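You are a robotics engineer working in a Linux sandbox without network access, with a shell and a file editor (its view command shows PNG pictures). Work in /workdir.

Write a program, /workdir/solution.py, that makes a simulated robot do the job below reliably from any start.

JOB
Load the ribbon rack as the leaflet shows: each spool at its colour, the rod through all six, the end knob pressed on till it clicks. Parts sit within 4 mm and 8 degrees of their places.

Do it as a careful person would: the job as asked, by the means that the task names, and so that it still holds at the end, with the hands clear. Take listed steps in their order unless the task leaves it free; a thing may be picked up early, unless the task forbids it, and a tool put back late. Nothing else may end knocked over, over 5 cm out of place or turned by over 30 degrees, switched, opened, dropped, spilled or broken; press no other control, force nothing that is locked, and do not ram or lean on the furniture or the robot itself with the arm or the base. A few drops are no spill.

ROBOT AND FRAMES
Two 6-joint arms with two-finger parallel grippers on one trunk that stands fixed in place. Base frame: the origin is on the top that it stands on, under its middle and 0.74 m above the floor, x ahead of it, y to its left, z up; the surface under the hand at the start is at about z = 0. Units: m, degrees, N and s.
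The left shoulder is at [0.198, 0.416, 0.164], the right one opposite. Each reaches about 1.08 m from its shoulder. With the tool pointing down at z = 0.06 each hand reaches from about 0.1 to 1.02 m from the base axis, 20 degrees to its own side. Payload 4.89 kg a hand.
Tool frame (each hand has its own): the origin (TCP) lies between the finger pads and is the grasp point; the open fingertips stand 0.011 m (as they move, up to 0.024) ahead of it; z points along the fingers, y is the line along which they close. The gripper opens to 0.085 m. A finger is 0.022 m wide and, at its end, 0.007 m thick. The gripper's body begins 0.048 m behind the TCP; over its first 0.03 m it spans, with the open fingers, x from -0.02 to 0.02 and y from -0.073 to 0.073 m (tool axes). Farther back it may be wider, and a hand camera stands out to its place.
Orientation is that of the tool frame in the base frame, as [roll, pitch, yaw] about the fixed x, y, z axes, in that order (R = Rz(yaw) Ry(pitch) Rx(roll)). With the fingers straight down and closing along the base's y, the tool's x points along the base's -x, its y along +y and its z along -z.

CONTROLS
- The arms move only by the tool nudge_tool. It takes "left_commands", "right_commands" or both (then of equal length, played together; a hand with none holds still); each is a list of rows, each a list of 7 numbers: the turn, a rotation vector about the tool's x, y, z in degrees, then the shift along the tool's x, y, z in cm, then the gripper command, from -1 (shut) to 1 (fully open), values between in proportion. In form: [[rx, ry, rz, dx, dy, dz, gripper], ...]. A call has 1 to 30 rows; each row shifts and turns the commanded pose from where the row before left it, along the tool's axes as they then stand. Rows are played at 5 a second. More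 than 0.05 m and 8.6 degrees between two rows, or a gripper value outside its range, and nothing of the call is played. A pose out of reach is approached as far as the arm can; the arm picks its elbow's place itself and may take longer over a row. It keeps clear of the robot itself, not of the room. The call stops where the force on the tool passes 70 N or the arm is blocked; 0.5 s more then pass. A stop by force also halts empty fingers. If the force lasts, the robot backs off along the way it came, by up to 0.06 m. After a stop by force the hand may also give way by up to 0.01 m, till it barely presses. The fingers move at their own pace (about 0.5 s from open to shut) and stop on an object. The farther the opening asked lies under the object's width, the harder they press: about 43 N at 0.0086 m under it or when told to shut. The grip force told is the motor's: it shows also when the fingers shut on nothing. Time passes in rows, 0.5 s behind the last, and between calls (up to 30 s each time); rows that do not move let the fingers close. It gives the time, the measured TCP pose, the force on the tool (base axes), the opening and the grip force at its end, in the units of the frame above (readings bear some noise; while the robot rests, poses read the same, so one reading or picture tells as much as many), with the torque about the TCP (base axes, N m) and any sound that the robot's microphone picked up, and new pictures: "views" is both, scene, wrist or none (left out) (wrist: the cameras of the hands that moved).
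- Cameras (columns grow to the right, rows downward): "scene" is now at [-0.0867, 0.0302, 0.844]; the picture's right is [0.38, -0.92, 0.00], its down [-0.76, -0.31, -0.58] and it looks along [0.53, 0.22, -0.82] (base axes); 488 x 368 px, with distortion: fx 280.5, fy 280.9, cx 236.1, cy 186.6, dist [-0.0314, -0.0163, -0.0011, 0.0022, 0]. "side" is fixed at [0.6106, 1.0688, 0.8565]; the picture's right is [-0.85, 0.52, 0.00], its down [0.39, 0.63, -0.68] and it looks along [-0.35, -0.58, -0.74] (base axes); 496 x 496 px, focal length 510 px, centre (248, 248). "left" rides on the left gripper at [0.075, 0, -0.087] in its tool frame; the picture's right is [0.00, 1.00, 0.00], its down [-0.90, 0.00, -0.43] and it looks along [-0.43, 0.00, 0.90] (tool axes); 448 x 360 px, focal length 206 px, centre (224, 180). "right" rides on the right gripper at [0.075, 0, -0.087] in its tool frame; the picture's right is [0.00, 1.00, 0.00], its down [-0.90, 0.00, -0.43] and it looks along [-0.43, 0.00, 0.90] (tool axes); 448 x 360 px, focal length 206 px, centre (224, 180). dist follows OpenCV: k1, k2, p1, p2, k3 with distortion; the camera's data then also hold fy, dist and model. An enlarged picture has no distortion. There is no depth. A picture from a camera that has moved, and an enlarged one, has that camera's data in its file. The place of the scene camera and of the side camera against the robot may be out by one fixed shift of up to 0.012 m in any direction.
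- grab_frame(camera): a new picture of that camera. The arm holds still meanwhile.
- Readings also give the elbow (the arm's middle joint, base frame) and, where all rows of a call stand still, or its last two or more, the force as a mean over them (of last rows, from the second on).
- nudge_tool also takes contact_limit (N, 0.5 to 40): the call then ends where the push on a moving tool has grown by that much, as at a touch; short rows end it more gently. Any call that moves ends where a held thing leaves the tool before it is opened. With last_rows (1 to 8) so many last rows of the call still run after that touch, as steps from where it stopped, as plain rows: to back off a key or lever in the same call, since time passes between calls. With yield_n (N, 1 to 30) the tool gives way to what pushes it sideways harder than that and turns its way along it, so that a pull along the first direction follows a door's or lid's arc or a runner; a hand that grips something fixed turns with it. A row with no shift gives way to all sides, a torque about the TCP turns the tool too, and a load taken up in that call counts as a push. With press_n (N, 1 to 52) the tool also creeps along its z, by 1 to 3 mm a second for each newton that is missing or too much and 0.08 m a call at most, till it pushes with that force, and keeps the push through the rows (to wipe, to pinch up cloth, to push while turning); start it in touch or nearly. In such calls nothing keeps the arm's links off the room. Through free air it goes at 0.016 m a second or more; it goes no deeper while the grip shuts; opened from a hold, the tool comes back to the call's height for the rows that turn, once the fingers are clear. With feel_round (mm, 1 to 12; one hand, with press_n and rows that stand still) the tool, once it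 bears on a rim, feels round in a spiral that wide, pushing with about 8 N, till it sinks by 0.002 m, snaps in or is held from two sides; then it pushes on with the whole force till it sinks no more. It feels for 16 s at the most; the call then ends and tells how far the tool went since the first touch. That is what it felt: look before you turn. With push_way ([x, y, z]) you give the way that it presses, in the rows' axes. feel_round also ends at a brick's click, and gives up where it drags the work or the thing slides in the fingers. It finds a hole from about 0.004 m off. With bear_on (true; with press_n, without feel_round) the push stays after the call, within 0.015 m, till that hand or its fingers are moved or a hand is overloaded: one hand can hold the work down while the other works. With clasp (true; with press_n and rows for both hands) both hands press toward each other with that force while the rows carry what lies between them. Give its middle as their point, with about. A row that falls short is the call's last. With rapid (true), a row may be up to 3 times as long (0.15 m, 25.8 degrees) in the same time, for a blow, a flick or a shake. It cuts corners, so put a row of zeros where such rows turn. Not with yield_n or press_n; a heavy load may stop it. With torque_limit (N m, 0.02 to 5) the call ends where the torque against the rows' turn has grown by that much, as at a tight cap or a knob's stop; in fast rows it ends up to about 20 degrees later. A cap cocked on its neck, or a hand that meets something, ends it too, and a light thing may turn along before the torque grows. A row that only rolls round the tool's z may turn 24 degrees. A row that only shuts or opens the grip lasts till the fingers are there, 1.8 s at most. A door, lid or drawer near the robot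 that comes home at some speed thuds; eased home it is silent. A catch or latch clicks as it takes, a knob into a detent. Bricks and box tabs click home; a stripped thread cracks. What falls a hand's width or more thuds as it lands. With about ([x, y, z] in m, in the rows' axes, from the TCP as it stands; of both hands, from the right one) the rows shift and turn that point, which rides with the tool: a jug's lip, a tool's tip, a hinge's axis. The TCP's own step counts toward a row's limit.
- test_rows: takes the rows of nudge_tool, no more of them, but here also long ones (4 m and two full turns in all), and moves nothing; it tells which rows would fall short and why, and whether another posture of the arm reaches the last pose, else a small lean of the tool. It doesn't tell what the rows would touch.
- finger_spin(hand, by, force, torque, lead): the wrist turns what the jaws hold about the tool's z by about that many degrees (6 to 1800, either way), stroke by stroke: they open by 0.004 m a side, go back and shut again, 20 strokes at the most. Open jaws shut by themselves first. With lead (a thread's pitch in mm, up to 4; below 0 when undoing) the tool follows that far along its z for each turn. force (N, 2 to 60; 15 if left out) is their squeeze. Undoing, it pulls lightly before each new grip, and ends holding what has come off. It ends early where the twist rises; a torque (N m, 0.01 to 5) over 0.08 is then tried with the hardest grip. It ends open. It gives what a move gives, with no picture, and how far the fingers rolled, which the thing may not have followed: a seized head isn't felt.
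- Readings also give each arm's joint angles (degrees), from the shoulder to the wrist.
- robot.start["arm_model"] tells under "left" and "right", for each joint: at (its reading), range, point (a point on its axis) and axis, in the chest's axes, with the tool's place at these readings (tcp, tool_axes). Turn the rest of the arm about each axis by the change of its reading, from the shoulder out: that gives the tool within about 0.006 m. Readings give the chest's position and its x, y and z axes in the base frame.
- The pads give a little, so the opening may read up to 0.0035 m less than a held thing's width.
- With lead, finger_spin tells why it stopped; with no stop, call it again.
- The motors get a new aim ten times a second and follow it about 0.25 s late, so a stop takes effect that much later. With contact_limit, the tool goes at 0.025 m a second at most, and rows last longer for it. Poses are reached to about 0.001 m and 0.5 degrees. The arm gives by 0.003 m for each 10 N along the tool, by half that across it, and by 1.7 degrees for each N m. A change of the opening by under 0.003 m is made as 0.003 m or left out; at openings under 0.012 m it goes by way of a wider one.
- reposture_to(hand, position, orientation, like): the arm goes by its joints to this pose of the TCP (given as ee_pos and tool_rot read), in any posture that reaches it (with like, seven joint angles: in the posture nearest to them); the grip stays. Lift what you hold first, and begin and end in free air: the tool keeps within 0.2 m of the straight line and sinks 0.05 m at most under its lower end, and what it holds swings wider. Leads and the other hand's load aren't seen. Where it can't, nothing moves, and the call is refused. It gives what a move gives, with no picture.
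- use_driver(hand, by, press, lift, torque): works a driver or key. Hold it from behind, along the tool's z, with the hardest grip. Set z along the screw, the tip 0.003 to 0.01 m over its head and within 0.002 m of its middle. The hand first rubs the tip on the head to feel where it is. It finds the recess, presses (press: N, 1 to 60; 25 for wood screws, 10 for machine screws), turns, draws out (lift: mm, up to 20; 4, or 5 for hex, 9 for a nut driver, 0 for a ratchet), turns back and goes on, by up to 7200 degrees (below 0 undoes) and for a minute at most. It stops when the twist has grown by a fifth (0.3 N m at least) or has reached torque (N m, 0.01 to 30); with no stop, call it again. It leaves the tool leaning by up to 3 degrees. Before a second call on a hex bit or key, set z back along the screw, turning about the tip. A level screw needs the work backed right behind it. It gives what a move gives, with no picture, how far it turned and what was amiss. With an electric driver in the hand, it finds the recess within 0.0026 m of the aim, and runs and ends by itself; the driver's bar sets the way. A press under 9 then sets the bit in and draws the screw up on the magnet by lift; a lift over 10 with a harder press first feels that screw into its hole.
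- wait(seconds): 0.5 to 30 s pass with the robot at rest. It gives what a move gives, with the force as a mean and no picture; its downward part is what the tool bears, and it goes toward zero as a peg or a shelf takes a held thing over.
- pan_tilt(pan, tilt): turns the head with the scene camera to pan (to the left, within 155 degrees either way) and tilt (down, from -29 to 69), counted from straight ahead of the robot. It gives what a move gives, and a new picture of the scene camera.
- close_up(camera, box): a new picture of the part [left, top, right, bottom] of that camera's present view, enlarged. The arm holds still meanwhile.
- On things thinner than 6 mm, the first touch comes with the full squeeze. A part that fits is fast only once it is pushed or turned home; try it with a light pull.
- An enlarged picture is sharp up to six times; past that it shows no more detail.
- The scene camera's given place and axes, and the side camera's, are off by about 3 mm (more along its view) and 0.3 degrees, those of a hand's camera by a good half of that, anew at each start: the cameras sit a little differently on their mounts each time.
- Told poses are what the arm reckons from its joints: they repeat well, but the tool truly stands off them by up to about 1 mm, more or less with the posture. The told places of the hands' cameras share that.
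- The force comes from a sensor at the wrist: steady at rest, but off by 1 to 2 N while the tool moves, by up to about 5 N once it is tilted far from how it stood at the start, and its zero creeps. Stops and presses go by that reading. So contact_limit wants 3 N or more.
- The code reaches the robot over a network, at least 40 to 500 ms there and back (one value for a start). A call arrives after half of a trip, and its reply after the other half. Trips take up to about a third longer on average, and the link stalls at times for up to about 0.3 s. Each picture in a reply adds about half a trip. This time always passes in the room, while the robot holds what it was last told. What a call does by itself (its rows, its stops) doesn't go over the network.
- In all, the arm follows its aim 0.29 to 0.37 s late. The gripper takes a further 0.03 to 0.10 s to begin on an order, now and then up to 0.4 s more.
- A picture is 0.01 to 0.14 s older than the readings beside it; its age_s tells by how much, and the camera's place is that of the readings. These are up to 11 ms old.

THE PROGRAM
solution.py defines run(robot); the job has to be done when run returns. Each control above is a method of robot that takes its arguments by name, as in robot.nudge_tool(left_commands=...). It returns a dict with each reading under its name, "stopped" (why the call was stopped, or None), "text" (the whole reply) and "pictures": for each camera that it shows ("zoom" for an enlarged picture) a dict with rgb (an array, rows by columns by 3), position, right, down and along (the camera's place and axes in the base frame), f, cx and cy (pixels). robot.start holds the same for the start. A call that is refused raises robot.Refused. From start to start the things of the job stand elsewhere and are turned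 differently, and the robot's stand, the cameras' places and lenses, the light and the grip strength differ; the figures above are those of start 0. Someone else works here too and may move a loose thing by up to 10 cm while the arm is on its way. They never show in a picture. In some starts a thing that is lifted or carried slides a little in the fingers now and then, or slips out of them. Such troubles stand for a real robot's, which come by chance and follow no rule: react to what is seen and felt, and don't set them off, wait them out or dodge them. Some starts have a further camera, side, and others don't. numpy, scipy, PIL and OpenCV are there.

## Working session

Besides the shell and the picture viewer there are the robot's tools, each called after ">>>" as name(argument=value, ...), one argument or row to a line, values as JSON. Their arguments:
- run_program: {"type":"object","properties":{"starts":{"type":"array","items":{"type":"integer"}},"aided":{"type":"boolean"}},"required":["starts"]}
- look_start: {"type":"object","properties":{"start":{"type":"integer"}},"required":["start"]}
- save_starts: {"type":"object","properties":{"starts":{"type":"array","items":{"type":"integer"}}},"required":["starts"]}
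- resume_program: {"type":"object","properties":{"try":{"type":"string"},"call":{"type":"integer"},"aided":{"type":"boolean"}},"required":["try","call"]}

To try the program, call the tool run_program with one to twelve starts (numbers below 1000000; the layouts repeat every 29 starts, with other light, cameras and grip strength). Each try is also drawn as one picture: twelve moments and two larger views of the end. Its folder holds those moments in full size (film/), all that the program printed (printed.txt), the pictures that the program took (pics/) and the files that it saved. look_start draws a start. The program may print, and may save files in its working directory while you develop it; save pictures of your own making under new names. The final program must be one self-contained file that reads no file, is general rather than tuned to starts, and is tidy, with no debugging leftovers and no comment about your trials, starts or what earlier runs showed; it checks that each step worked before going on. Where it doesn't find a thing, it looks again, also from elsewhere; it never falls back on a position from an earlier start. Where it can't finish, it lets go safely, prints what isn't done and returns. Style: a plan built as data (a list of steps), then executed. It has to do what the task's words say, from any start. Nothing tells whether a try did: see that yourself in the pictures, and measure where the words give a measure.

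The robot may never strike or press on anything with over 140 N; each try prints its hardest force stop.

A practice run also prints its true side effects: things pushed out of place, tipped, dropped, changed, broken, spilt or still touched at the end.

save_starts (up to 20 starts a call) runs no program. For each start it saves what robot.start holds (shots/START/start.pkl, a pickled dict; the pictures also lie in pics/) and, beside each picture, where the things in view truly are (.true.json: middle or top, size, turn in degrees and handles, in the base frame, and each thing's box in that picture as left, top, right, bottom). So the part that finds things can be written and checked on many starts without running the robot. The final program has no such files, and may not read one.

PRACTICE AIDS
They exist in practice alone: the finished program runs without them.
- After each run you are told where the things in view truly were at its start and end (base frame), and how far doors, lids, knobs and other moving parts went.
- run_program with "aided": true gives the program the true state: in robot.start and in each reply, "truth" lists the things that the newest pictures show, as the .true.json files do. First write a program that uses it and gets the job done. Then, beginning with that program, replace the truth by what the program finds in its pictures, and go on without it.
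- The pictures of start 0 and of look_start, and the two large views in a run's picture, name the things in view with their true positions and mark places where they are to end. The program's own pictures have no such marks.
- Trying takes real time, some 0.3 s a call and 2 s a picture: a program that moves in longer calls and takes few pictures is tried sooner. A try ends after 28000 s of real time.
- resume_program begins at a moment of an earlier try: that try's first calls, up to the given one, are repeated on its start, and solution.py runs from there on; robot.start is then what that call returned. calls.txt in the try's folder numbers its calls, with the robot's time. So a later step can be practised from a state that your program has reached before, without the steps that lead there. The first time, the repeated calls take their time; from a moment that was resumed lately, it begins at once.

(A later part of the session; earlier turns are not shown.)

>>> run_program(
  starts=[203,204,205,206,207,208,209,210,211,212],
)

```text
start 203: the program ran to its end; ended at 568 s after 321 calls; force stops 0; side effects: none; picture: runs/028_start203/film.png
truly, at the start (base frame, m): ribbon rack middle [0.338, 0.327, 0.04], turned -107.0 degrees; red ribbon spool middle [0.203, 0.082, 0.02], turned -100.0 degrees; orange ribbon spool middle [0.399, 0.531, 0.022], turned 61.0 degrees; yellow ribbon spool middle [0.197, 0.18, 0.019], turned 55.0 degrees; green ribbon spool middle [0.319, 0.666, 0.022], turned 77.0 degrees; blue ribbon spool middle [0.4, 0.697, 0.022], turned 5.0 degrees; purple ribbon spool middle [0.256, 0.584, 0.022], turned 95.0 degrees; spool rod middle [0.458, 0.138, 0.03], turned 180.0 degrees; rod end knob middle [0.487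, 0.533, 0.02], turned 115.0 degrees; storage label middle [0.267, 0.825, 0.075], turned -90.0 degrees; rod rest middle [0.457, 0.14, 0.02], turned -90.0 degrees; label feeder middle [0.293, 0.825, 0.038], turned -90.0 degrees; washing soda box middle [0.317, 0.965, 0.018], turned 3.0 degrees; liner box middle [0.317, 1.05, 0.02], turned -2.0 degrees; ribbon rack leaflet middle [0.631, 0.34, 0.142], turned -90.0 degrees; grey work board middle [0.472, 0.34, 0.005], turned -90.0 degrees
truly, at the end (base frame, m): ribbon rack middle [0.379, 0.33, 0.04], turned -102.0 degrees; red ribbon spool middle [0.401, 0.407, 0.051], turned -12.0 degrees; orange ribbon spool middle [0.395, 0.375, 0.051], turned 168.0 degrees; yellow ribbon spool middle [0.388, 0.344, 0.051], turned 168.0 degrees; green ribbon spool middle [0.381, 0.313, 0.051], turned -12.0 degrees; blue ribbon spool middle [0.375, 0.282, 0.051], turned -12.0 degrees; purple ribbon spool middle [0.368, 0.25, 0.051], turned -12.0 degrees; spool rod middle [0.384, 0.324, 0.053], turned 168.0 degrees; rod end knob middle [0.409, 0.444, 0.053], turned 168.0 degrees; ribbon rack leaflet middle [0.631, 0.34, 0.142], turned -90.0 degrees; grey work board middle [0.472, 0.34, 0.005], turned -90.0 degrees; polishing cloth middle [0.285, -0.185, 0.019], its own corners [[0.326, -0.287, 0.002], [0.292, -0.167, 0.001], [0.291, -0.086, 0.001], [0.172, -0.256, 0.001]], 35% lying open; rod rest middle [0.457, 0.14, 0.02], turned -90.0 degrees
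The rack is loaded and the knob has clicked.

start 204: the program ran to its end; ended at 622 s after 316 calls; force stops 0; side effects: none; picture: runs/028_start204/film.png
truly, at the start (base frame, m): ribbon rack middle [0.311, -0.166, 0.04], turned -14.0 degrees; red ribbon spool middle [0.188, -0.589, 0.018], turned -24.0 degrees; orange ribbon spool middle [0.371, -0.031, 0.022], turned -89.0 degrees; yellow ribbon spool middle [0.198, -0.483, 0.021], turned 0.0 degrees; green ribbon spool middle [0.212, 0.09, 0.022], turned -73.0 degrees; blue ribbon spool middle [0.383, 0.052, 0.022], turned -117.0 degrees; purple ribbon spool middle [0.204, -0.034, 0.022], turned -121.0 degrees; spool rod middle [0.451, -0.453, 0.03], turned -179.0 degrees; rod end knob middle [0.463, -0.003, 0.02], turned -45.0 degrees; ribbon rack leaflet middle [0.622, -0.249, 0.142], turned -89.0 degrees; rod rest middle [0.45, -0.45, 0.02], turned -89.0 degrees; grey work board middle [0.463, -0.25, 0.005], turned -89.0 degrees; storage label middle [0.267, 0.225, 0.075], turned -90.0 degrees; label feeder middle [0.293, 0.225, 0.038], turned -90.0 degrees; washing soda box middle [0.317, 0.365, 0.018], turned 3.0 degrees
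truly, at the end (base frame, m): ribbon rack middle [0.34, -0.247, 0.04], turned -89.0 degrees; red ribbon spool middle [0.344, -0.166, 0.051], turned 1.0 degrees; orange ribbon spool middle [0.345, -0.198, 0.051], turned -179.0 degrees; yellow ribbon spool middle [0.346, -0.23, 0.051], turned -179.0 degrees; green ribbon spool middle [0.346, -0.262, 0.051], turned -179.0 degrees; blue ribbon spool middle [0.347, -0.294, 0.051], turned -179.0 degrees; purple ribbon spool middle [0.347, -0.326, 0.051], turned -179.0 degrees; spool rod middle [0.346, -0.251, 0.053], turned -179.0 degrees; rod end knob middle [0.344, -0.128, 0.053], turned 1.0 degrees; carton leaflet middle [0.515, 0.54, 0.133], turned -90.0 degrees; grey work board middle [0.463, -0.25, 0.005], turned -89.0 degrees; ribbon rack leaflet middle [0.622, -0.249, 0.142], turned -89.0 degrees; liner box middle [0.317, 0.45, 0.02], turned -2.0 degrees
The rack is loaded and the knob has clicked.

start 205: the program ran to its end; ended at 588 s after 318 calls; force stops 0; side effects: none; picture: runs/028_start205/film.png
truly, at the start (base frame, m): ribbon rack middle [0.375, 0.44, 0.04], turned -86.0 degrees; red ribbon spool middle [0.254, 0.014, 0.022], turned 169.0 degrees; orange ribbon spool middle [0.38, 0.615, 0.022], turned -75.0 degrees; yellow ribbon spool middle [0.215, 0.13, 0.022], turned -79.0 degrees; green ribbon spool middle [0.244, 0.711, 0.022], turned -90.0 degrees; blue ribbon spool middle [0.392, 0.701, 0.022], turned -105.0 degrees; purple ribbon spool middle [0.217, 0.599, 0.022], turned 103.0 degrees; spool rod middle [0.452, 0.154, 0.03], turned 180.0 degrees; rod end knob middle [0.464, 0.654, 0.02], turned 41.0 degrees; storage label middle [0.267, 0.825, 0.075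], turned -90.0 degrees; label feeder middle [0.293, 0.825, 0.038], turned -90.0 degrees; washing soda box middle [0.317, 0.965, 0.018], turned 3.0 degrees; liner box middle [0.317, 1.05, 0.02], turned -2.0 degrees; rod rest middle [0.451, 0.156, 0.02], turned -90.0 degrees; carton leaflet middle [0.516, 1.14, 0.133], turned -90.0 degrees; polishing cloth middle [0.285, -0.185, 0.019], its own corners [[0.326, -0.287, 0.002], [0.292, -0.167, 0.001], [0.291, -0.086, 0.001], [0.172, -0.256, 0.001]], 35% lying open
truly, at the end (base frame, m): ribbon rack middle [0.373, 0.409, 0.04], turned -90.0 degrees; red ribbon spool middle [0.379, 0.49, 0.051], turned 180.0 degrees; orange ribbon spool middle [0.379, 0.458, 0.051], turned 180.0 degrees; yellow ribbon spool middle [0.379, 0.426, 0.051], turned 0.0 degrees; green ribbon spool middle [0.378, 0.394, 0.051], turned 180.0 degrees; blue ribbon spool middle [0.378, 0.362, 0.051], turned 180.0 degrees; purple ribbon spool middle [0.378, 0.33, 0.051], turned 0.0 degrees; spool rod middle [0.378, 0.405, 0.053], turned 180.0 degrees; rod end knob middle [0.379, 0.528, 0.053], turned 180.0 degrees; ribbon rack leaflet middle [0.627, 0.355, 0.142], turned -90.0 degrees; grey work board middle [0.468, 0.356, 0.005], turned -90.0 degrees; polishing cloth middle [0.285, -0.185, 0.019], its own corners [[0.326, -0.287, 0.002], [0.292, -0.167, 0.001], [0.291, -0.086, 0.001], [0.172, -0.256, 0.001]], 35% lying open; rod rest middle [0.452, 0.156, 0.02], turned -90.0 degrees
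The rack is loaded and the knob has clicked.

start 206: the program ran to its end; ended at 676 s after 322 calls; force stops 0; side effects: none; picture: runs/028_start206/film.png
truly, at the start (base frame, m): ribbon rack middle [0.326, 0.366, 0.04], turned -19.0 degrees; red ribbon spool middle [0.22, 0.036, 0.022], turned 105.0 degrees; orange ribbon spool middle [0.398, 0.535, 0.022], turned -147.0 degrees; yellow ribbon spool middle [0.275, 0.231, 0.022], turned 107.0 degrees; green ribbon spool middle [0.203, 0.639, 0.02], turned -148.0 degrees; blue ribbon spool middle [0.411, 0.688, 0.022], turned 73.0 degrees; purple ribbon spool middle [0.294, 0.546, 0.022], turned 171.0 degrees; spool rod middle [0.458, 0.138, 0.03], turned 180.0 degrees; rod end knob middle [0.437, 0.614, 0.02], turned -21.0 degrees; storage label middle [0.267, 0.825, 0.075], turned -90.0 degrees; label feeder middle [0.293, 0.825, 0.038], turned -90.0 degrees; rod rest middle [0.457, 0.14, 0.02], turned -90.0 degrees; washing soda box middle [0.317, 0.965, 0.018], turned 3.0 degrees; liner box middle [0.317, 1.05, 0.02], turned -2.0 degrees; ribbon rack leaflet middle [0.631, 0.34, 0.142], turned -90.0 degrees; carton leaflet middle [0.516, 1.14, 0.133], turned -90.0 degrees
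truly, at the end (base frame, m): ribbon rack middle [0.394, 0.359, 0.04], turned -90.0 degrees; red ribbon spool middle [0.4, 0.44, 0.051], turned 180.0 degrees; orange ribbon spool middle [0.4, 0.408, 0.051], turned 180.0 degrees; yellow ribbon spool middle [0.4, 0.376, 0.051], turned 0.0 degrees; green ribbon spool middle [0.4, 0.344, 0.051], turned 180.0 degrees; blue ribbon spool middle [0.4, 0.312, 0.051], turned 0.0 degrees; purple ribbon spool middle [0.4, 0.28, 0.051], turned 0.0 degrees; spool rod middle [0.4, 0.355, 0.053], turned 180.0 degrees; rod end knob middle [0.401, 0.477, 0.053], turned 180.0 degrees; ribbon rack leaflet middle [0.631, 0.34, 0.142], turned -90.0 degrees; grey work board middle [0.472, 0.34, 0.005], turned -90.0 degrees; polishing cloth middle [0.285, -0.185, 0.019], its own corners [[0.326, -0.287, 0.002], [0.292, -0.167, 0.001], [0.291, -0.086, 0.001], [0.172, -0.256, 0.001]], 35% lying open; rod rest middle [0.457, 0.14, 0.02], turned -90.0 degrees
The rack is loaded and the knob has clicked.

start 207: the program ran to its end; ended at 626 s after 347 calls; force stops 0; side effects: none; picture: runs/028_start207/film.png
truly, at the start (base frame, m): ribbon rack middle [0.347, 0.374, 0.04], turned -25.0 degrees; red ribbon spool middle [0.311, -0.047, 0.022], turned 4.0 degrees; orange ribbon spool middle [0.375, 0.552, 0.022], turned -4.0 degrees; yellow ribbon spool middle [0.218, 0.068, 0.022], turned 83.0 degrees; green ribbon spool middle [0.251, 0.704, 0.022], turned 150.0 degrees; blue ribbon spool middle [0.416, 0.693, 0.022], turned 150.0 degrees; purple ribbon spool middle [0.264, 0.557, 0.022], turned -113.0 degrees; spool rod middle [0.458, 0.138, 0.03], turned 180.0 degrees; rod end knob middle [0.47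, 0.54, 0.02], turned -159.0 degrees; rod rest middle [0.457, 0.14, 0.02], turned -90.0 degrees; grey work board middle [0.472, 0.34, 0.005], turned -90.0 degrees; ribbon rack leaflet middle [0.631, 0.34, 0.142], turned -90.0 degrees; polishing cloth middle [0.285, -0.185, 0.019], its own corners [[0.326, -0.287, 0.002], [0.292, -0.167, 0.001], [0.291, -0.086, 0.001], [0.172, -0.256, 0.001]], 35% lying open; storage label middle [0.267, 0.825, 0.075], turned -90.0 degrees; label feeder middle [0.293, 0.825, 0.038], turned -90.0 degrees
truly, at the end (base frame, m): ribbon rack middle [0.364, 0.342, 0.04], turned -90.0 degrees; red ribbon spool middle [0.37, 0.423, 0.051], turned 0.0 degrees; orange ribbon spool middle [0.37, 0.391, 0.051], turned 0.0 degrees; yellow ribbon spool middle [0.37, 0.359, 0.051], turned 180.0 degrees; green ribbon spool middle [0.37, 0.327, 0.051], turned 180.0 degrees; blue ribbon spool middle [0.37, 0.295, 0.051], turned 180.0 degrees; purple ribbon spool middle [0.369, 0.263, 0.051], turned 180.0 degrees; spool rod middle [0.37, 0.338, 0.053], turned 180.0 degrees; rod end knob middle [0.37, 0.461, 0.053], turned 0.0 degrees; ribbon rack leaflet middle [0.631, 0.34, 0.142], turned -90.0 degrees; grey work board middle [0.472, 0.34, 0.005], turned -90.0 degrees; polishing cloth middle [0.285, -0.185, 0.019], its own corners [[0.326, -0.287, 0.002], [0.292, -0.167, 0.001], [0.291, -0.086, 0.001], [0.172, -0.256, 0.001]], 35% lying open; rod rest middle [0.457, 0.14, 0.02], turned -90.0 degrees
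Could not put the purple spool at its dot: the purple spool has slipped out of the fingers.
The rack is loaded and the knob has clicked.

start 208: the program ran to its end; ended at 654 s after 365 calls; force stops 0; side effects: none; picture: runs/028_start208/film.png
truly, at the start (base frame, m): ribbon rack middle [0.333, 0.359, 0.04], turned 104.0 degrees; red ribbon spool middle [0.316, 0.017, 0.022], turned -172.0 degrees; orange ribbon spool middle [0.385, 0.53, 0.022], turned -13.0 degrees; yellow ribbon spool middle [0.201, 0.115, 0.02], turned -67.0 degrees; green ribbon spool middle [0.244, 0.679, 0.022], turned 71.0 degrees; blue ribbon spool middle [0.363, 0.697, 0.022], turned -147.0 degrees; purple ribbon spool middle [0.234, 0.594, 0.022], turned 76.0 degrees; spool rod middle [0.458, 0.138, 0.03], turned 180.0 degrees; rod end knob middle [0.47, 0.482, 0.02], turned -40.0 degrees; storage label middle [0.267, 0.825, 0.075], turned -90.0 degrees; label feeder middle [0.293, 0.825, 0.038], turned -90.0 degrees; washing soda box middle [0.317, 0.965, 0.018], turned 3.0 degrees; rod rest middle [0.457, 0.14, 0.02], turned -90.0 degrees; liner box middle [0.317, 1.05, 0.02], turned -2.0 degrees; carton leaflet middle [0.516, 1.14, 0.133], turned -90.0 degrees; polishing cloth middle [0.285, -0.185, 0.019], its own corners [[0.326, -0.287, 0.002], [0.292, -0.167, 0.001], [0.291, -0.086, 0.001], [0.172, -0.256, 0.001]], 35% lying open
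truly, at the end (base frame, m): ribbon rack middle [0.374, 0.347, 0.04], turned -89.0 degrees; red ribbon spool middle [0.379, 0.427, 0.051], turned -179.0 degrees; orange ribbon spool middle [0.379, 0.395, 0.051], turned 1.0 degrees; yellow ribbon spool middle [0.38, 0.362, 0.051], turned 1.0 degrees; green ribbon spool middle [0.38, 0.331, 0.051], turned 1.0 degrees; blue ribbon spool middle [0.381, 0.299, 0.051], turned -179.0 degrees; purple ribbon spool middle [0.381, 0.266, 0.051], turned 1.0 degrees; spool rod middle [0.38, 0.342, 0.053], turned -179.0 degrees; rod end knob middle [0.379, 0.464, 0.053], turned -179.0 degrees; ribbon rack leaflet middle [0.631, 0.34, 0.142], turned -90.0 degrees; grey work board middle [0.472, 0.34, 0.005], turned -90.0 degrees; polishing cloth middle [0.285, -0.185, 0.019], its own corners [[0.326, -0.287, 0.002], [0.292, -0.167, 0.001], [0.291, -0.086, 0.001], [0.172, -0.256, 0.001]], 35% lying open; rod rest middle [0.457, 0.14, 0.02], turned -90.0 degrees
Could not put the red spool at its dot: the rack is not where it was.
The rack is loaded and the knob has clicked.

start 209: the program ran to its end; ended at 676 s after 381 calls; force stops 0; side effects: none; picture: runs/028_start209/film.png
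truly, at the start (base frame, m): ribbon rack middle [0.384, 0.343, 0.04], turned 12.0 degrees; red ribbon spool middle [0.263, -0.026, 0.022], turned -117.0 degrees; orange ribbon spool middle [0.377, 0.556, 0.022], turned -91.0 degrees; yellow ribbon spool middle [0.221, 0.188, 0.022], turned -27.0 degrees; green ribbon spool middle [0.268, 0.63, 0.022], turned -5.0 degrees; blue ribbon spool middle [0.414, 0.669, 0.022], turned 2.0 degrees; purple ribbon spool middle [0.256, 0.53, 0.022], turned -162.0 degrees; spool rod middle [0.446, 0.133, 0.03], turned 179.0 degrees; rod end knob middle [0.445, 0.456, 0.02], turned -55.0 degrees; storage label middle [0.267, 0.825, 0.075], turned -90.0 degrees; rod rest middle [0.445, 0.135, 0.02], turned -91.0 degrees; label feeder middle [0.293, 0.825, 0.038], turned -90.0 degrees; washing soda box middle [0.317, 0.965, 0.018], turned 3.0 degrees; liner box middle [0.317, 1.05, 0.02], turned -2.0 degrees; ribbon rack leaflet middle [0.622, 0.332, 0.142], turned -91.0 degrees; polishing cloth middle [0.285, -0.185, 0.019], its own corners [[0.326, -0.287, 0.002], [0.292, -0.167, 0.001], [0.291, -0.086, 0.001], [0.172, -0.256, 0.001]], 35% lying open
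truly, at the end (base frame, m): ribbon rack middle [0.34, 0.343, 0.04], turned -91.0 degrees; red ribbon spool middle [0.346, 0.424, 0.051], turned 179.0 degrees; orange ribbon spool middle [0.346, 0.392, 0.051], turned -1.0 degrees; yellow ribbon spool middle [0.346, 0.36, 0.051], turned 179.0 degrees; green ribbon spool middle [0.345, 0.328, 0.051], turned 179.0 degrees; blue ribbon spool middle [0.345, 0.296, 0.051], turned -1.0 degrees; purple ribbon spool middle [0.345, 0.264, 0.051], turned -1.0 degrees; spool rod middle [0.346, 0.339, 0.053], turned 179.0 degrees; rod end knob middle [0.347, 0.462, 0.053], turned 179.0 degrees; ribbon rack leaflet middle [0.622, 0.332, 0.142], turned -91.0 degrees; grey work board middle [0.464, 0.335, 0.005], turned -91.0 degrees; polishing cloth middle [0.285, -0.185, 0.019], its own corners [[0.326, -0.287, 0.002], [0.292, -0.167, 0.001], [0.291, -0.086, 0.001], [0.172, -0.256, 0.001]], 35% lying open; rod rest middle [0.445, 0.135, 0.02], turned -91.0 degrees
Could not stand the rack where both ends can be reached: the rack has slipped out of the fingers.
Could not put the orange spool at its dot: the left hand was stopped on its way: stopped in row 14 (left hand): the held thing left the tool; the commanded pose is now the measured one.
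Could not put the yellow spool at its dot: the left hand was stopped on its way: stopped in row 7 (left hand): the held thing left the tool; the commanded pose is now the measured one.
The rack is loaded and the knob has clicked.

start 210: the program ran to its end; ended at 683 s after 366 calls; force stops 0; side effects: none; picture: runs/028_start210/film.png
truly, at the start (base frame, m): ribbon rack middle [0.322, -0.177, 0.04], turned -178.0 degrees; red ribbon spool middle [0.282, -0.535, 0.022], turned 109.0 degrees; orange ribbon spool middle [0.338, -0.026, 0.022], turned 25.0 degrees; yellow ribbon spool middle [0.162, -0.489, 0.022], turned -156.0 degrees; green ribbon spool middle [0.146, 0.059, 0.019], turned 138.0 degrees; blue ribbon spool middle [0.329, 0.115, 0.022], turned 22.0 degrees; purple ribbon spool middle [0.195, -0.04, 0.022], turned -122.0 degrees; spool rod middle [0.406, -0.428, 0.03], turned -180.0 degrees; rod end knob middle [0.411, 0.028, 0.02], turned 14.0 degrees; ribbon rack leaflet middle [0.578, -0.225, 0.142], turned -90.0 degrees; grey work board middle [0.42, -0.226, 0.005], turned -90.0 degrees; rod rest middle [0.406, -0.426, 0.02], turned -90.0 degrees; storage label middle [0.217, 0.275, 0.075], turned -90.0 degrees; label feeder middle [0.243, 0.275, 0.038], turned -90.0 degrees
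truly, at the end (base frame, m): ribbon rack middle [0.322, -0.218, 0.04], turned -89.0 degrees; red ribbon spool middle [0.327, -0.137, 0.051], turned -179.0 degrees; orange ribbon spool middle [0.327, -0.169, 0.051], turned 1.0 degrees; yellow ribbon spool middle [0.328, -0.201, 0.051], turned 1.0 degrees; green ribbon spool middle [0.328, -0.233, 0.051], turned 0.0 degrees; blue ribbon spool middle [0.328, -0.266, 0.051], turned 1.0 degrees; purple ribbon spool middle [0.329, -0.297, 0.051], turned -179.0 degrees; spool rod middle [0.328, -0.222, 0.053], turned -179.0 degrees; rod end knob middle [0.327, -0.1, 0.053], turned 1.0 degrees; carton leaflet middle [0.466, 0.59, 0.133], turned -90.0 degrees; ribbon rack leaflet middle [0.578, -0.225, 0.142], turned -90.0 degrees; grey work board middle [0.42, -0.226, 0.005], turned -90.0 degrees; rod rest middle [0.406, -0.426, 0.02], turned -90.0 degrees; liner box middle [0.267, 0.5, 0.02], turned -2.0 degrees
Could not put the purple spool at its dot: the purple spool has slipped out of the fingers.
The rack is loaded and the knob has clicked.

start 211: the program ran to its end; ended at 564 s after 319 calls; force stops 0; side effects: none; picture: runs/028_start211/film.png
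truly, at the start (base frame, m): ribbon rack middle [0.353, 0.394, 0.04], turned 170.0 degrees; red ribbon spool middle [0.196, 0.074, 0.019], turned -41.0 degrees; orange ribbon spool middle [0.382, 0.56, 0.022], turned -90.0 degrees; yellow ribbon spool middle [0.29, 0.097, 0.022], turned -111.0 degrees; green ribbon spool middle [0.292, 0.706, 0.022], turned -111.0 degrees; blue ribbon spool middle [0.435, 0.718, 0.022], turned 9.0 degrees; purple ribbon spool middle [0.269, 0.531, 0.022], turned 150.0 degrees; spool rod middle [0.458, 0.138, 0.03], turned 180.0 degrees; rod end knob middle [0.466, 0.521, 0.02], turned 41.0 degrees; storage label middle [0.267, 0.825, 0.075], turned -90.0 degrees; label feeder middle [0.293, 0.825, 0.038], turned -90.0 degrees; washing soda box middle [0.317, 0.965, 0.018], turned 3.0 degrees; rod rest middle [0.457, 0.14, 0.02], turned -90.0 degrees; liner box middle [0.317, 1.05, 0.02], turned -2.0 degrees; polishing cloth middle [0.285, -0.185, 0.019], its own corners [[0.326, -0.287, 0.002], [0.292, -0.167, 0.001], [0.291, -0.086, 0.001], [0.172, -0.256, 0.001]], 35% lying open; carton leaflet middle [0.516, 1.14, 0.133], turned -90.0 degrees
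truly, at the end (base frame, m): ribbon rack middle [0.378, 0.372, 0.04], turned -90.0 degrees; red ribbon spool middle [0.384, 0.454, 0.051], turned 0.0 degrees; orange ribbon spool middle [0.384, 0.422, 0.051], turned 180.0 degrees; yellow ribbon spool middle [0.384, 0.39, 0.051], turned 0.0 degrees; green ribbon spool middle [0.384, 0.358, 0.051], turned 180.0 degrees; blue ribbon spool middle [0.383, 0.326, 0.051], turned 0.0 degrees; purple ribbon spool middle [0.383, 0.294, 0.051], turned 0.0 degrees; spool rod middle [0.383, 0.368, 0.053], turned 180.0 degrees; rod end knob middle [0.384, 0.491, 0.053], turned 180.0 degrees; ribbon rack leaflet middle [0.631, 0.34, 0.142], turned -90.0 degrees; grey work board middle [0.472, 0.34, 0.005], turned -90.0 degrees; polishing cloth middle [0.285, -0.185, 0.019], its own corners [[0.326, -0.287, 0.002], [0.292, -0.167, 0.001], [0.291, -0.086, 0.001], [0.172, -0.256, 0.001]], 35% lying open; rod rest middle [0.457, 0.14, 0.02], turned -90.0 degrees
The rack is loaded and the knob has clicked.

start 212: the program ran to its end; ended at 671 s after 322 calls; force stops 0; side effects: none; picture: runs/028_start212/film.png
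truly, at the start (base frame, m): ribbon rack middle [0.317, 0.326, 0.04], turned -81.0 degrees; red ribbon spool middle [0.202, 0.049, 0.022], turned -116.0 degrees; orange ribbon spool middle [0.367, 0.534, 0.022], turned -89.0 degrees; yellow ribbon spool middle [0.281, 0.103, 0.022], turned -89.0 degrees; green ribbon spool middle [0.199, 0.632, 0.022], turned 116.0 degrees; blue ribbon spool middle [0.38, 0.607, 0.022], turned -95.0 degrees; purple ribbon spool middle [0.211, 0.438, 0.022], turned -2.0 degrees; spool rod middle [0.447, 0.112, 0.03], turned -179.0 degrees; rod end knob middle [0.453, 0.577, 0.02], turned 95.0 degrees; storage label middle [0.267, 0.825, 0.075], turned -90.0 degrees; label feeder middle [0.293, 0.825, 0.038], turned -90.0 degrees; washing soda box middle [0.317, 0.965, 0.018], turned 3.0 degrees; liner box middle [0.317, 1.05, 0.02], turned -2.0 degrees; rod rest middle [0.446, 0.115, 0.02], turned -89.0 degrees; polishing cloth middle [0.285, -0.185, 0.019], its own corners [[0.326, -0.287, 0.002], [0.292, -0.167, 0.001], [0.291, -0.086, 0.001], [0.172, -0.256, 0.001]], 35% lying open; carton leaflet middle [0.516, 1.14, 0.133], turned -90.0 degrees
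truly, at the end (base frame, m): ribbon rack middle [0.351, 0.333, 0.04], turned -90.0 degrees; red ribbon spool middle [0.356, 0.414, 0.051], turned 0.0 degrees; orange ribbon spool middle [0.356, 0.382, 0.051], turned -180.0 degrees; yellow ribbon spool middle [0.356, 0.35, 0.051], turned 0.0 degrees; green ribbon spool middle [0.357, 0.318, 0.051], turned 0.0 degrees; blue ribbon spool middle [0.357, 0.285, 0.051], turned -179.0 degrees; purple ribbon spool middle [0.357, 0.253, 0.051], turned -179.0 degrees; spool rod middle [0.357, 0.329, 0.053], turned -180.0 degrees; rod end knob middle [0.356, 0.452, 0.053], turned 0.0 degrees; ribbon rack leaflet middle [0.617, 0.316, 0.142], turned -89.0 degrees; grey work board middle [0.459, 0.315, 0.005], turned -89.0 degrees; rod rest middle [0.446, 0.115, 0.02], turned -89.0 degrees; polishing cloth middle [0.285, -0.185, 0.019], its own corners [[0.326, -0.287, 0.002], [0.292, -0.167, 0.001], [0.291, -0.086, 0.001], [0.172, -0.256, 0.001]], 35% lying open
The rack is loaded and the knob has clicked.
```

View /workdir/runs/028_start209/film.png

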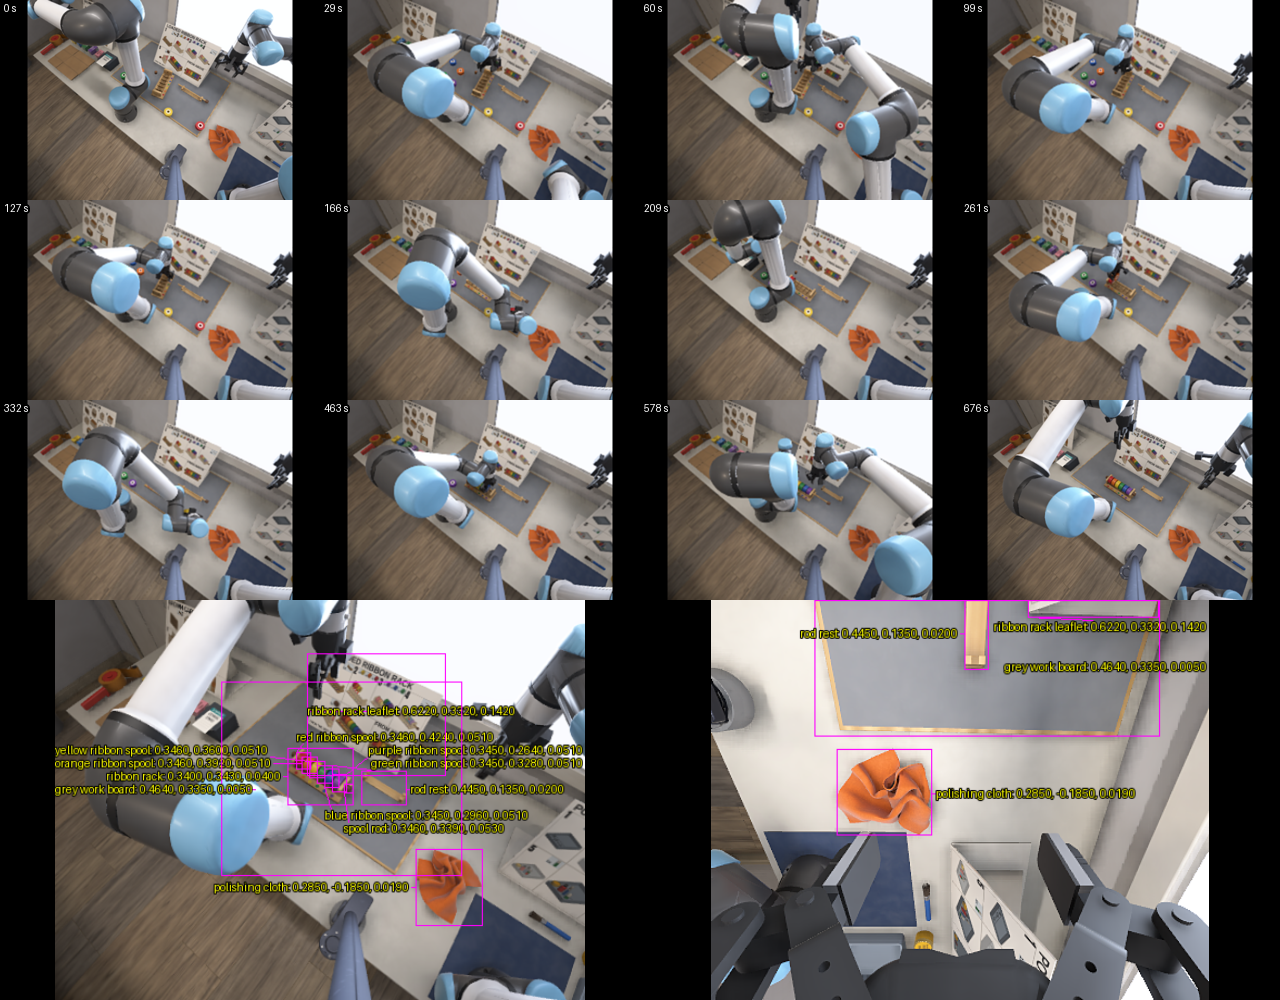

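```bash
cd /workdir && ls runs/028_start209 runs/028_start209/film && grep -c . runs/028_start209/calls.txt && head -5 runs/028_start209/calls.txt && cat runs/028_start209/printed.txt
```

```text
runs/028_start209:
calls.txt
film
film.png
pics
printed.txt
solution.py

runs/028_start209/film:
00_0s.png
01_29s.png
02_60s.png
03_99s.png
04_127s.png
05_166s.png
06_209s.png
07_261s.png
08_332s.png
09_463s.png
10_578s.png
11_676s.png
381
1 1.3 s nudge_tool
2 4.5 s nudge_tool
3 4.5 s grab_frame
4 9.3 s nudge_tool
5 9.4 s grab_frame
Could not stand the rack where both ends can be reached: the rack has slipped out of the fingers.
Could not put the orange spool at its dot: the left hand was stopped on its way: stopped in row 14 (left hand): the held thing left the tool; the commanded pose is now the measured one.
Could not put the yellow spool at its dot: the left hand was stopped on its way: stopped in row 7 (left hand): the held thing left the tool; the commanded pose is now the measured one.
The rack is loaded and the knob has clicked.
```

```bash
cd /workdir && python3 - <<'EOF'
import glob, numpy as np
from PIL import Image, ImageDraw
runs=sorted(glob.glob('runs/028_start*'))
W,H=448,360
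sheet=Image.new('RGB',(W*4,H*3))
for i,r in enumerate(runs):
    p=sorted(glob.glob(r+'/pics/*zoom*.png'))
    im=Image.open(p[-1]).convert('RGB').resize((W,H))
    ImageDraw.Draw(im).text((4,4),r[-3:]+' '+p[-1].split('/')[-1],fill=(255,255,0))
    sheet.paste(im,(W*(i%4),H*(i//4)))
sheet.save('v/ends028.png')
# true end positions as told (mm): rack, 6 spools, rod, knob
E={203:[(379,330,-102),(401,407),(395,375),(388,344),(381,313),(375,282),(368,250),(384,324),(409,444)],
204:[(340,-247,-89),(344,-166),(345,-198),(346,-230),(346,-262),(347,-294),(347,-326),(346,-251),(344,-128)],
205:[(373,409,-90),(379,490),(379,458),(379,426),(378,394),(378,362),(378,330),(378,405),(379,528)],
206:[(394,359,-90),(400,440),(400,408),(400,376),(400,344),(400,312),(400,280),(400,355),(401,477)],
207:[(364,342,-90),(370,423),(370,391),(370,359),(370,327),(370,295),(369,263),(370,338),(370,461)],
208:[(374,347,-89),(379,427),(379,395),(380,362),(380,331),(381,299),(381,266),(380,342),(379,464)],
209:[(340,343,-91),(346,424),(346,392),(346,360),(345,328),(345,296),(345,264),(346,339),(347,462)],
210:[(322,-218,-89),(327,-137),(327,-169),(328,-201),(328,-233),(328,-266),(329,-297),(328,-222),(327,-100)],
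211:[(378,372,-90),(384,454),(384,422),(384,390),(384,358),(383,326),(383,294),(383,368),(384,491)],
212:[(351,333,-90),(356,414),(356,382),(356,350),(357,318),(357,285),(357,253),(357,329),(356,452)]}
for s,e in E.items():
    x,y,a=e[0]; a=np.radians(a); ax=np.array([np.cos(a),np.sin(a)]); ay=np.array([-ax[1],ax[0]])
    d=np.array(e[1:])-(x,y)
    want=np.array([(i-2.5)*32.2 for i in range(6)]+[4.5,-118])
    print(s,'along',np.round(d@ax-want,1),'across',np.round(d@ay-5.5,1))
EOF
```

```text
203 along [ 0.6  1.   0.5  0.1 -0.5  0.   0.3  0.3] across [ 0.   0.8  0.4 -0.   0.6  0.4  0.6  0.1]
204 along [-0.4 -0.6 -0.8 -1.  -1.2 -1.4 -0.4 -0.9] across [-0.1  0.4  0.8  0.2  0.7  0.1  0.4  0.6]
205 along [-0.5 -0.7 -0.9 -1.1 -1.3 -1.5 -0.5 -1. ] across [ 0.5  0.5  0.5 -0.5 -0.5 -0.5 -0.5  0.5]
206 along [-0.5 -0.7 -0.9 -1.1 -1.3 -1.5 -0.5  0. ] across [0.5 0.5 0.5 0.5 0.5 0.5 0.5 1.5]
207 along [-0.5 -0.7 -0.9 -1.1 -1.3 -1.5 -0.5 -1. ] across [ 0.5  0.5  0.5  0.5  0.5 -0.5  0.5  0.5]
208 along [ 0.6  0.4  1.2  0.  -0.2  0.6  0.6  1.1] across [0.9 0.3 0.8 0.2 0.7 0.1 0.4 1.5]
209 along [-0.6 -0.8 -1.  -1.2 -1.4 -1.6 -0.6 -1.1] across [-0.9 -0.4  0.2 -0.2  0.3  0.9  0.6 -0.6]
210 along [-0.4 -0.6 -0.8 -1.  -0.2 -1.4 -0.4  0.1] across [ 0.9  0.4  0.8  0.2 -0.3  0.1  0.4  1.6]
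211 along [-1.5 -1.7 -1.9 -2.1 -2.3 -2.5 -0.5 -1. ] across [ 0.5  0.5  0.5  0.5 -0.5 -0.5 -0.5  0.5]
212 along [-0.5 -0.7 -0.9 -1.1 -0.3 -0.5 -0.5 -1. ] across [-0.5 -0.5 -0.5  0.5  0.5  0.5  0.5 -0.5]
```

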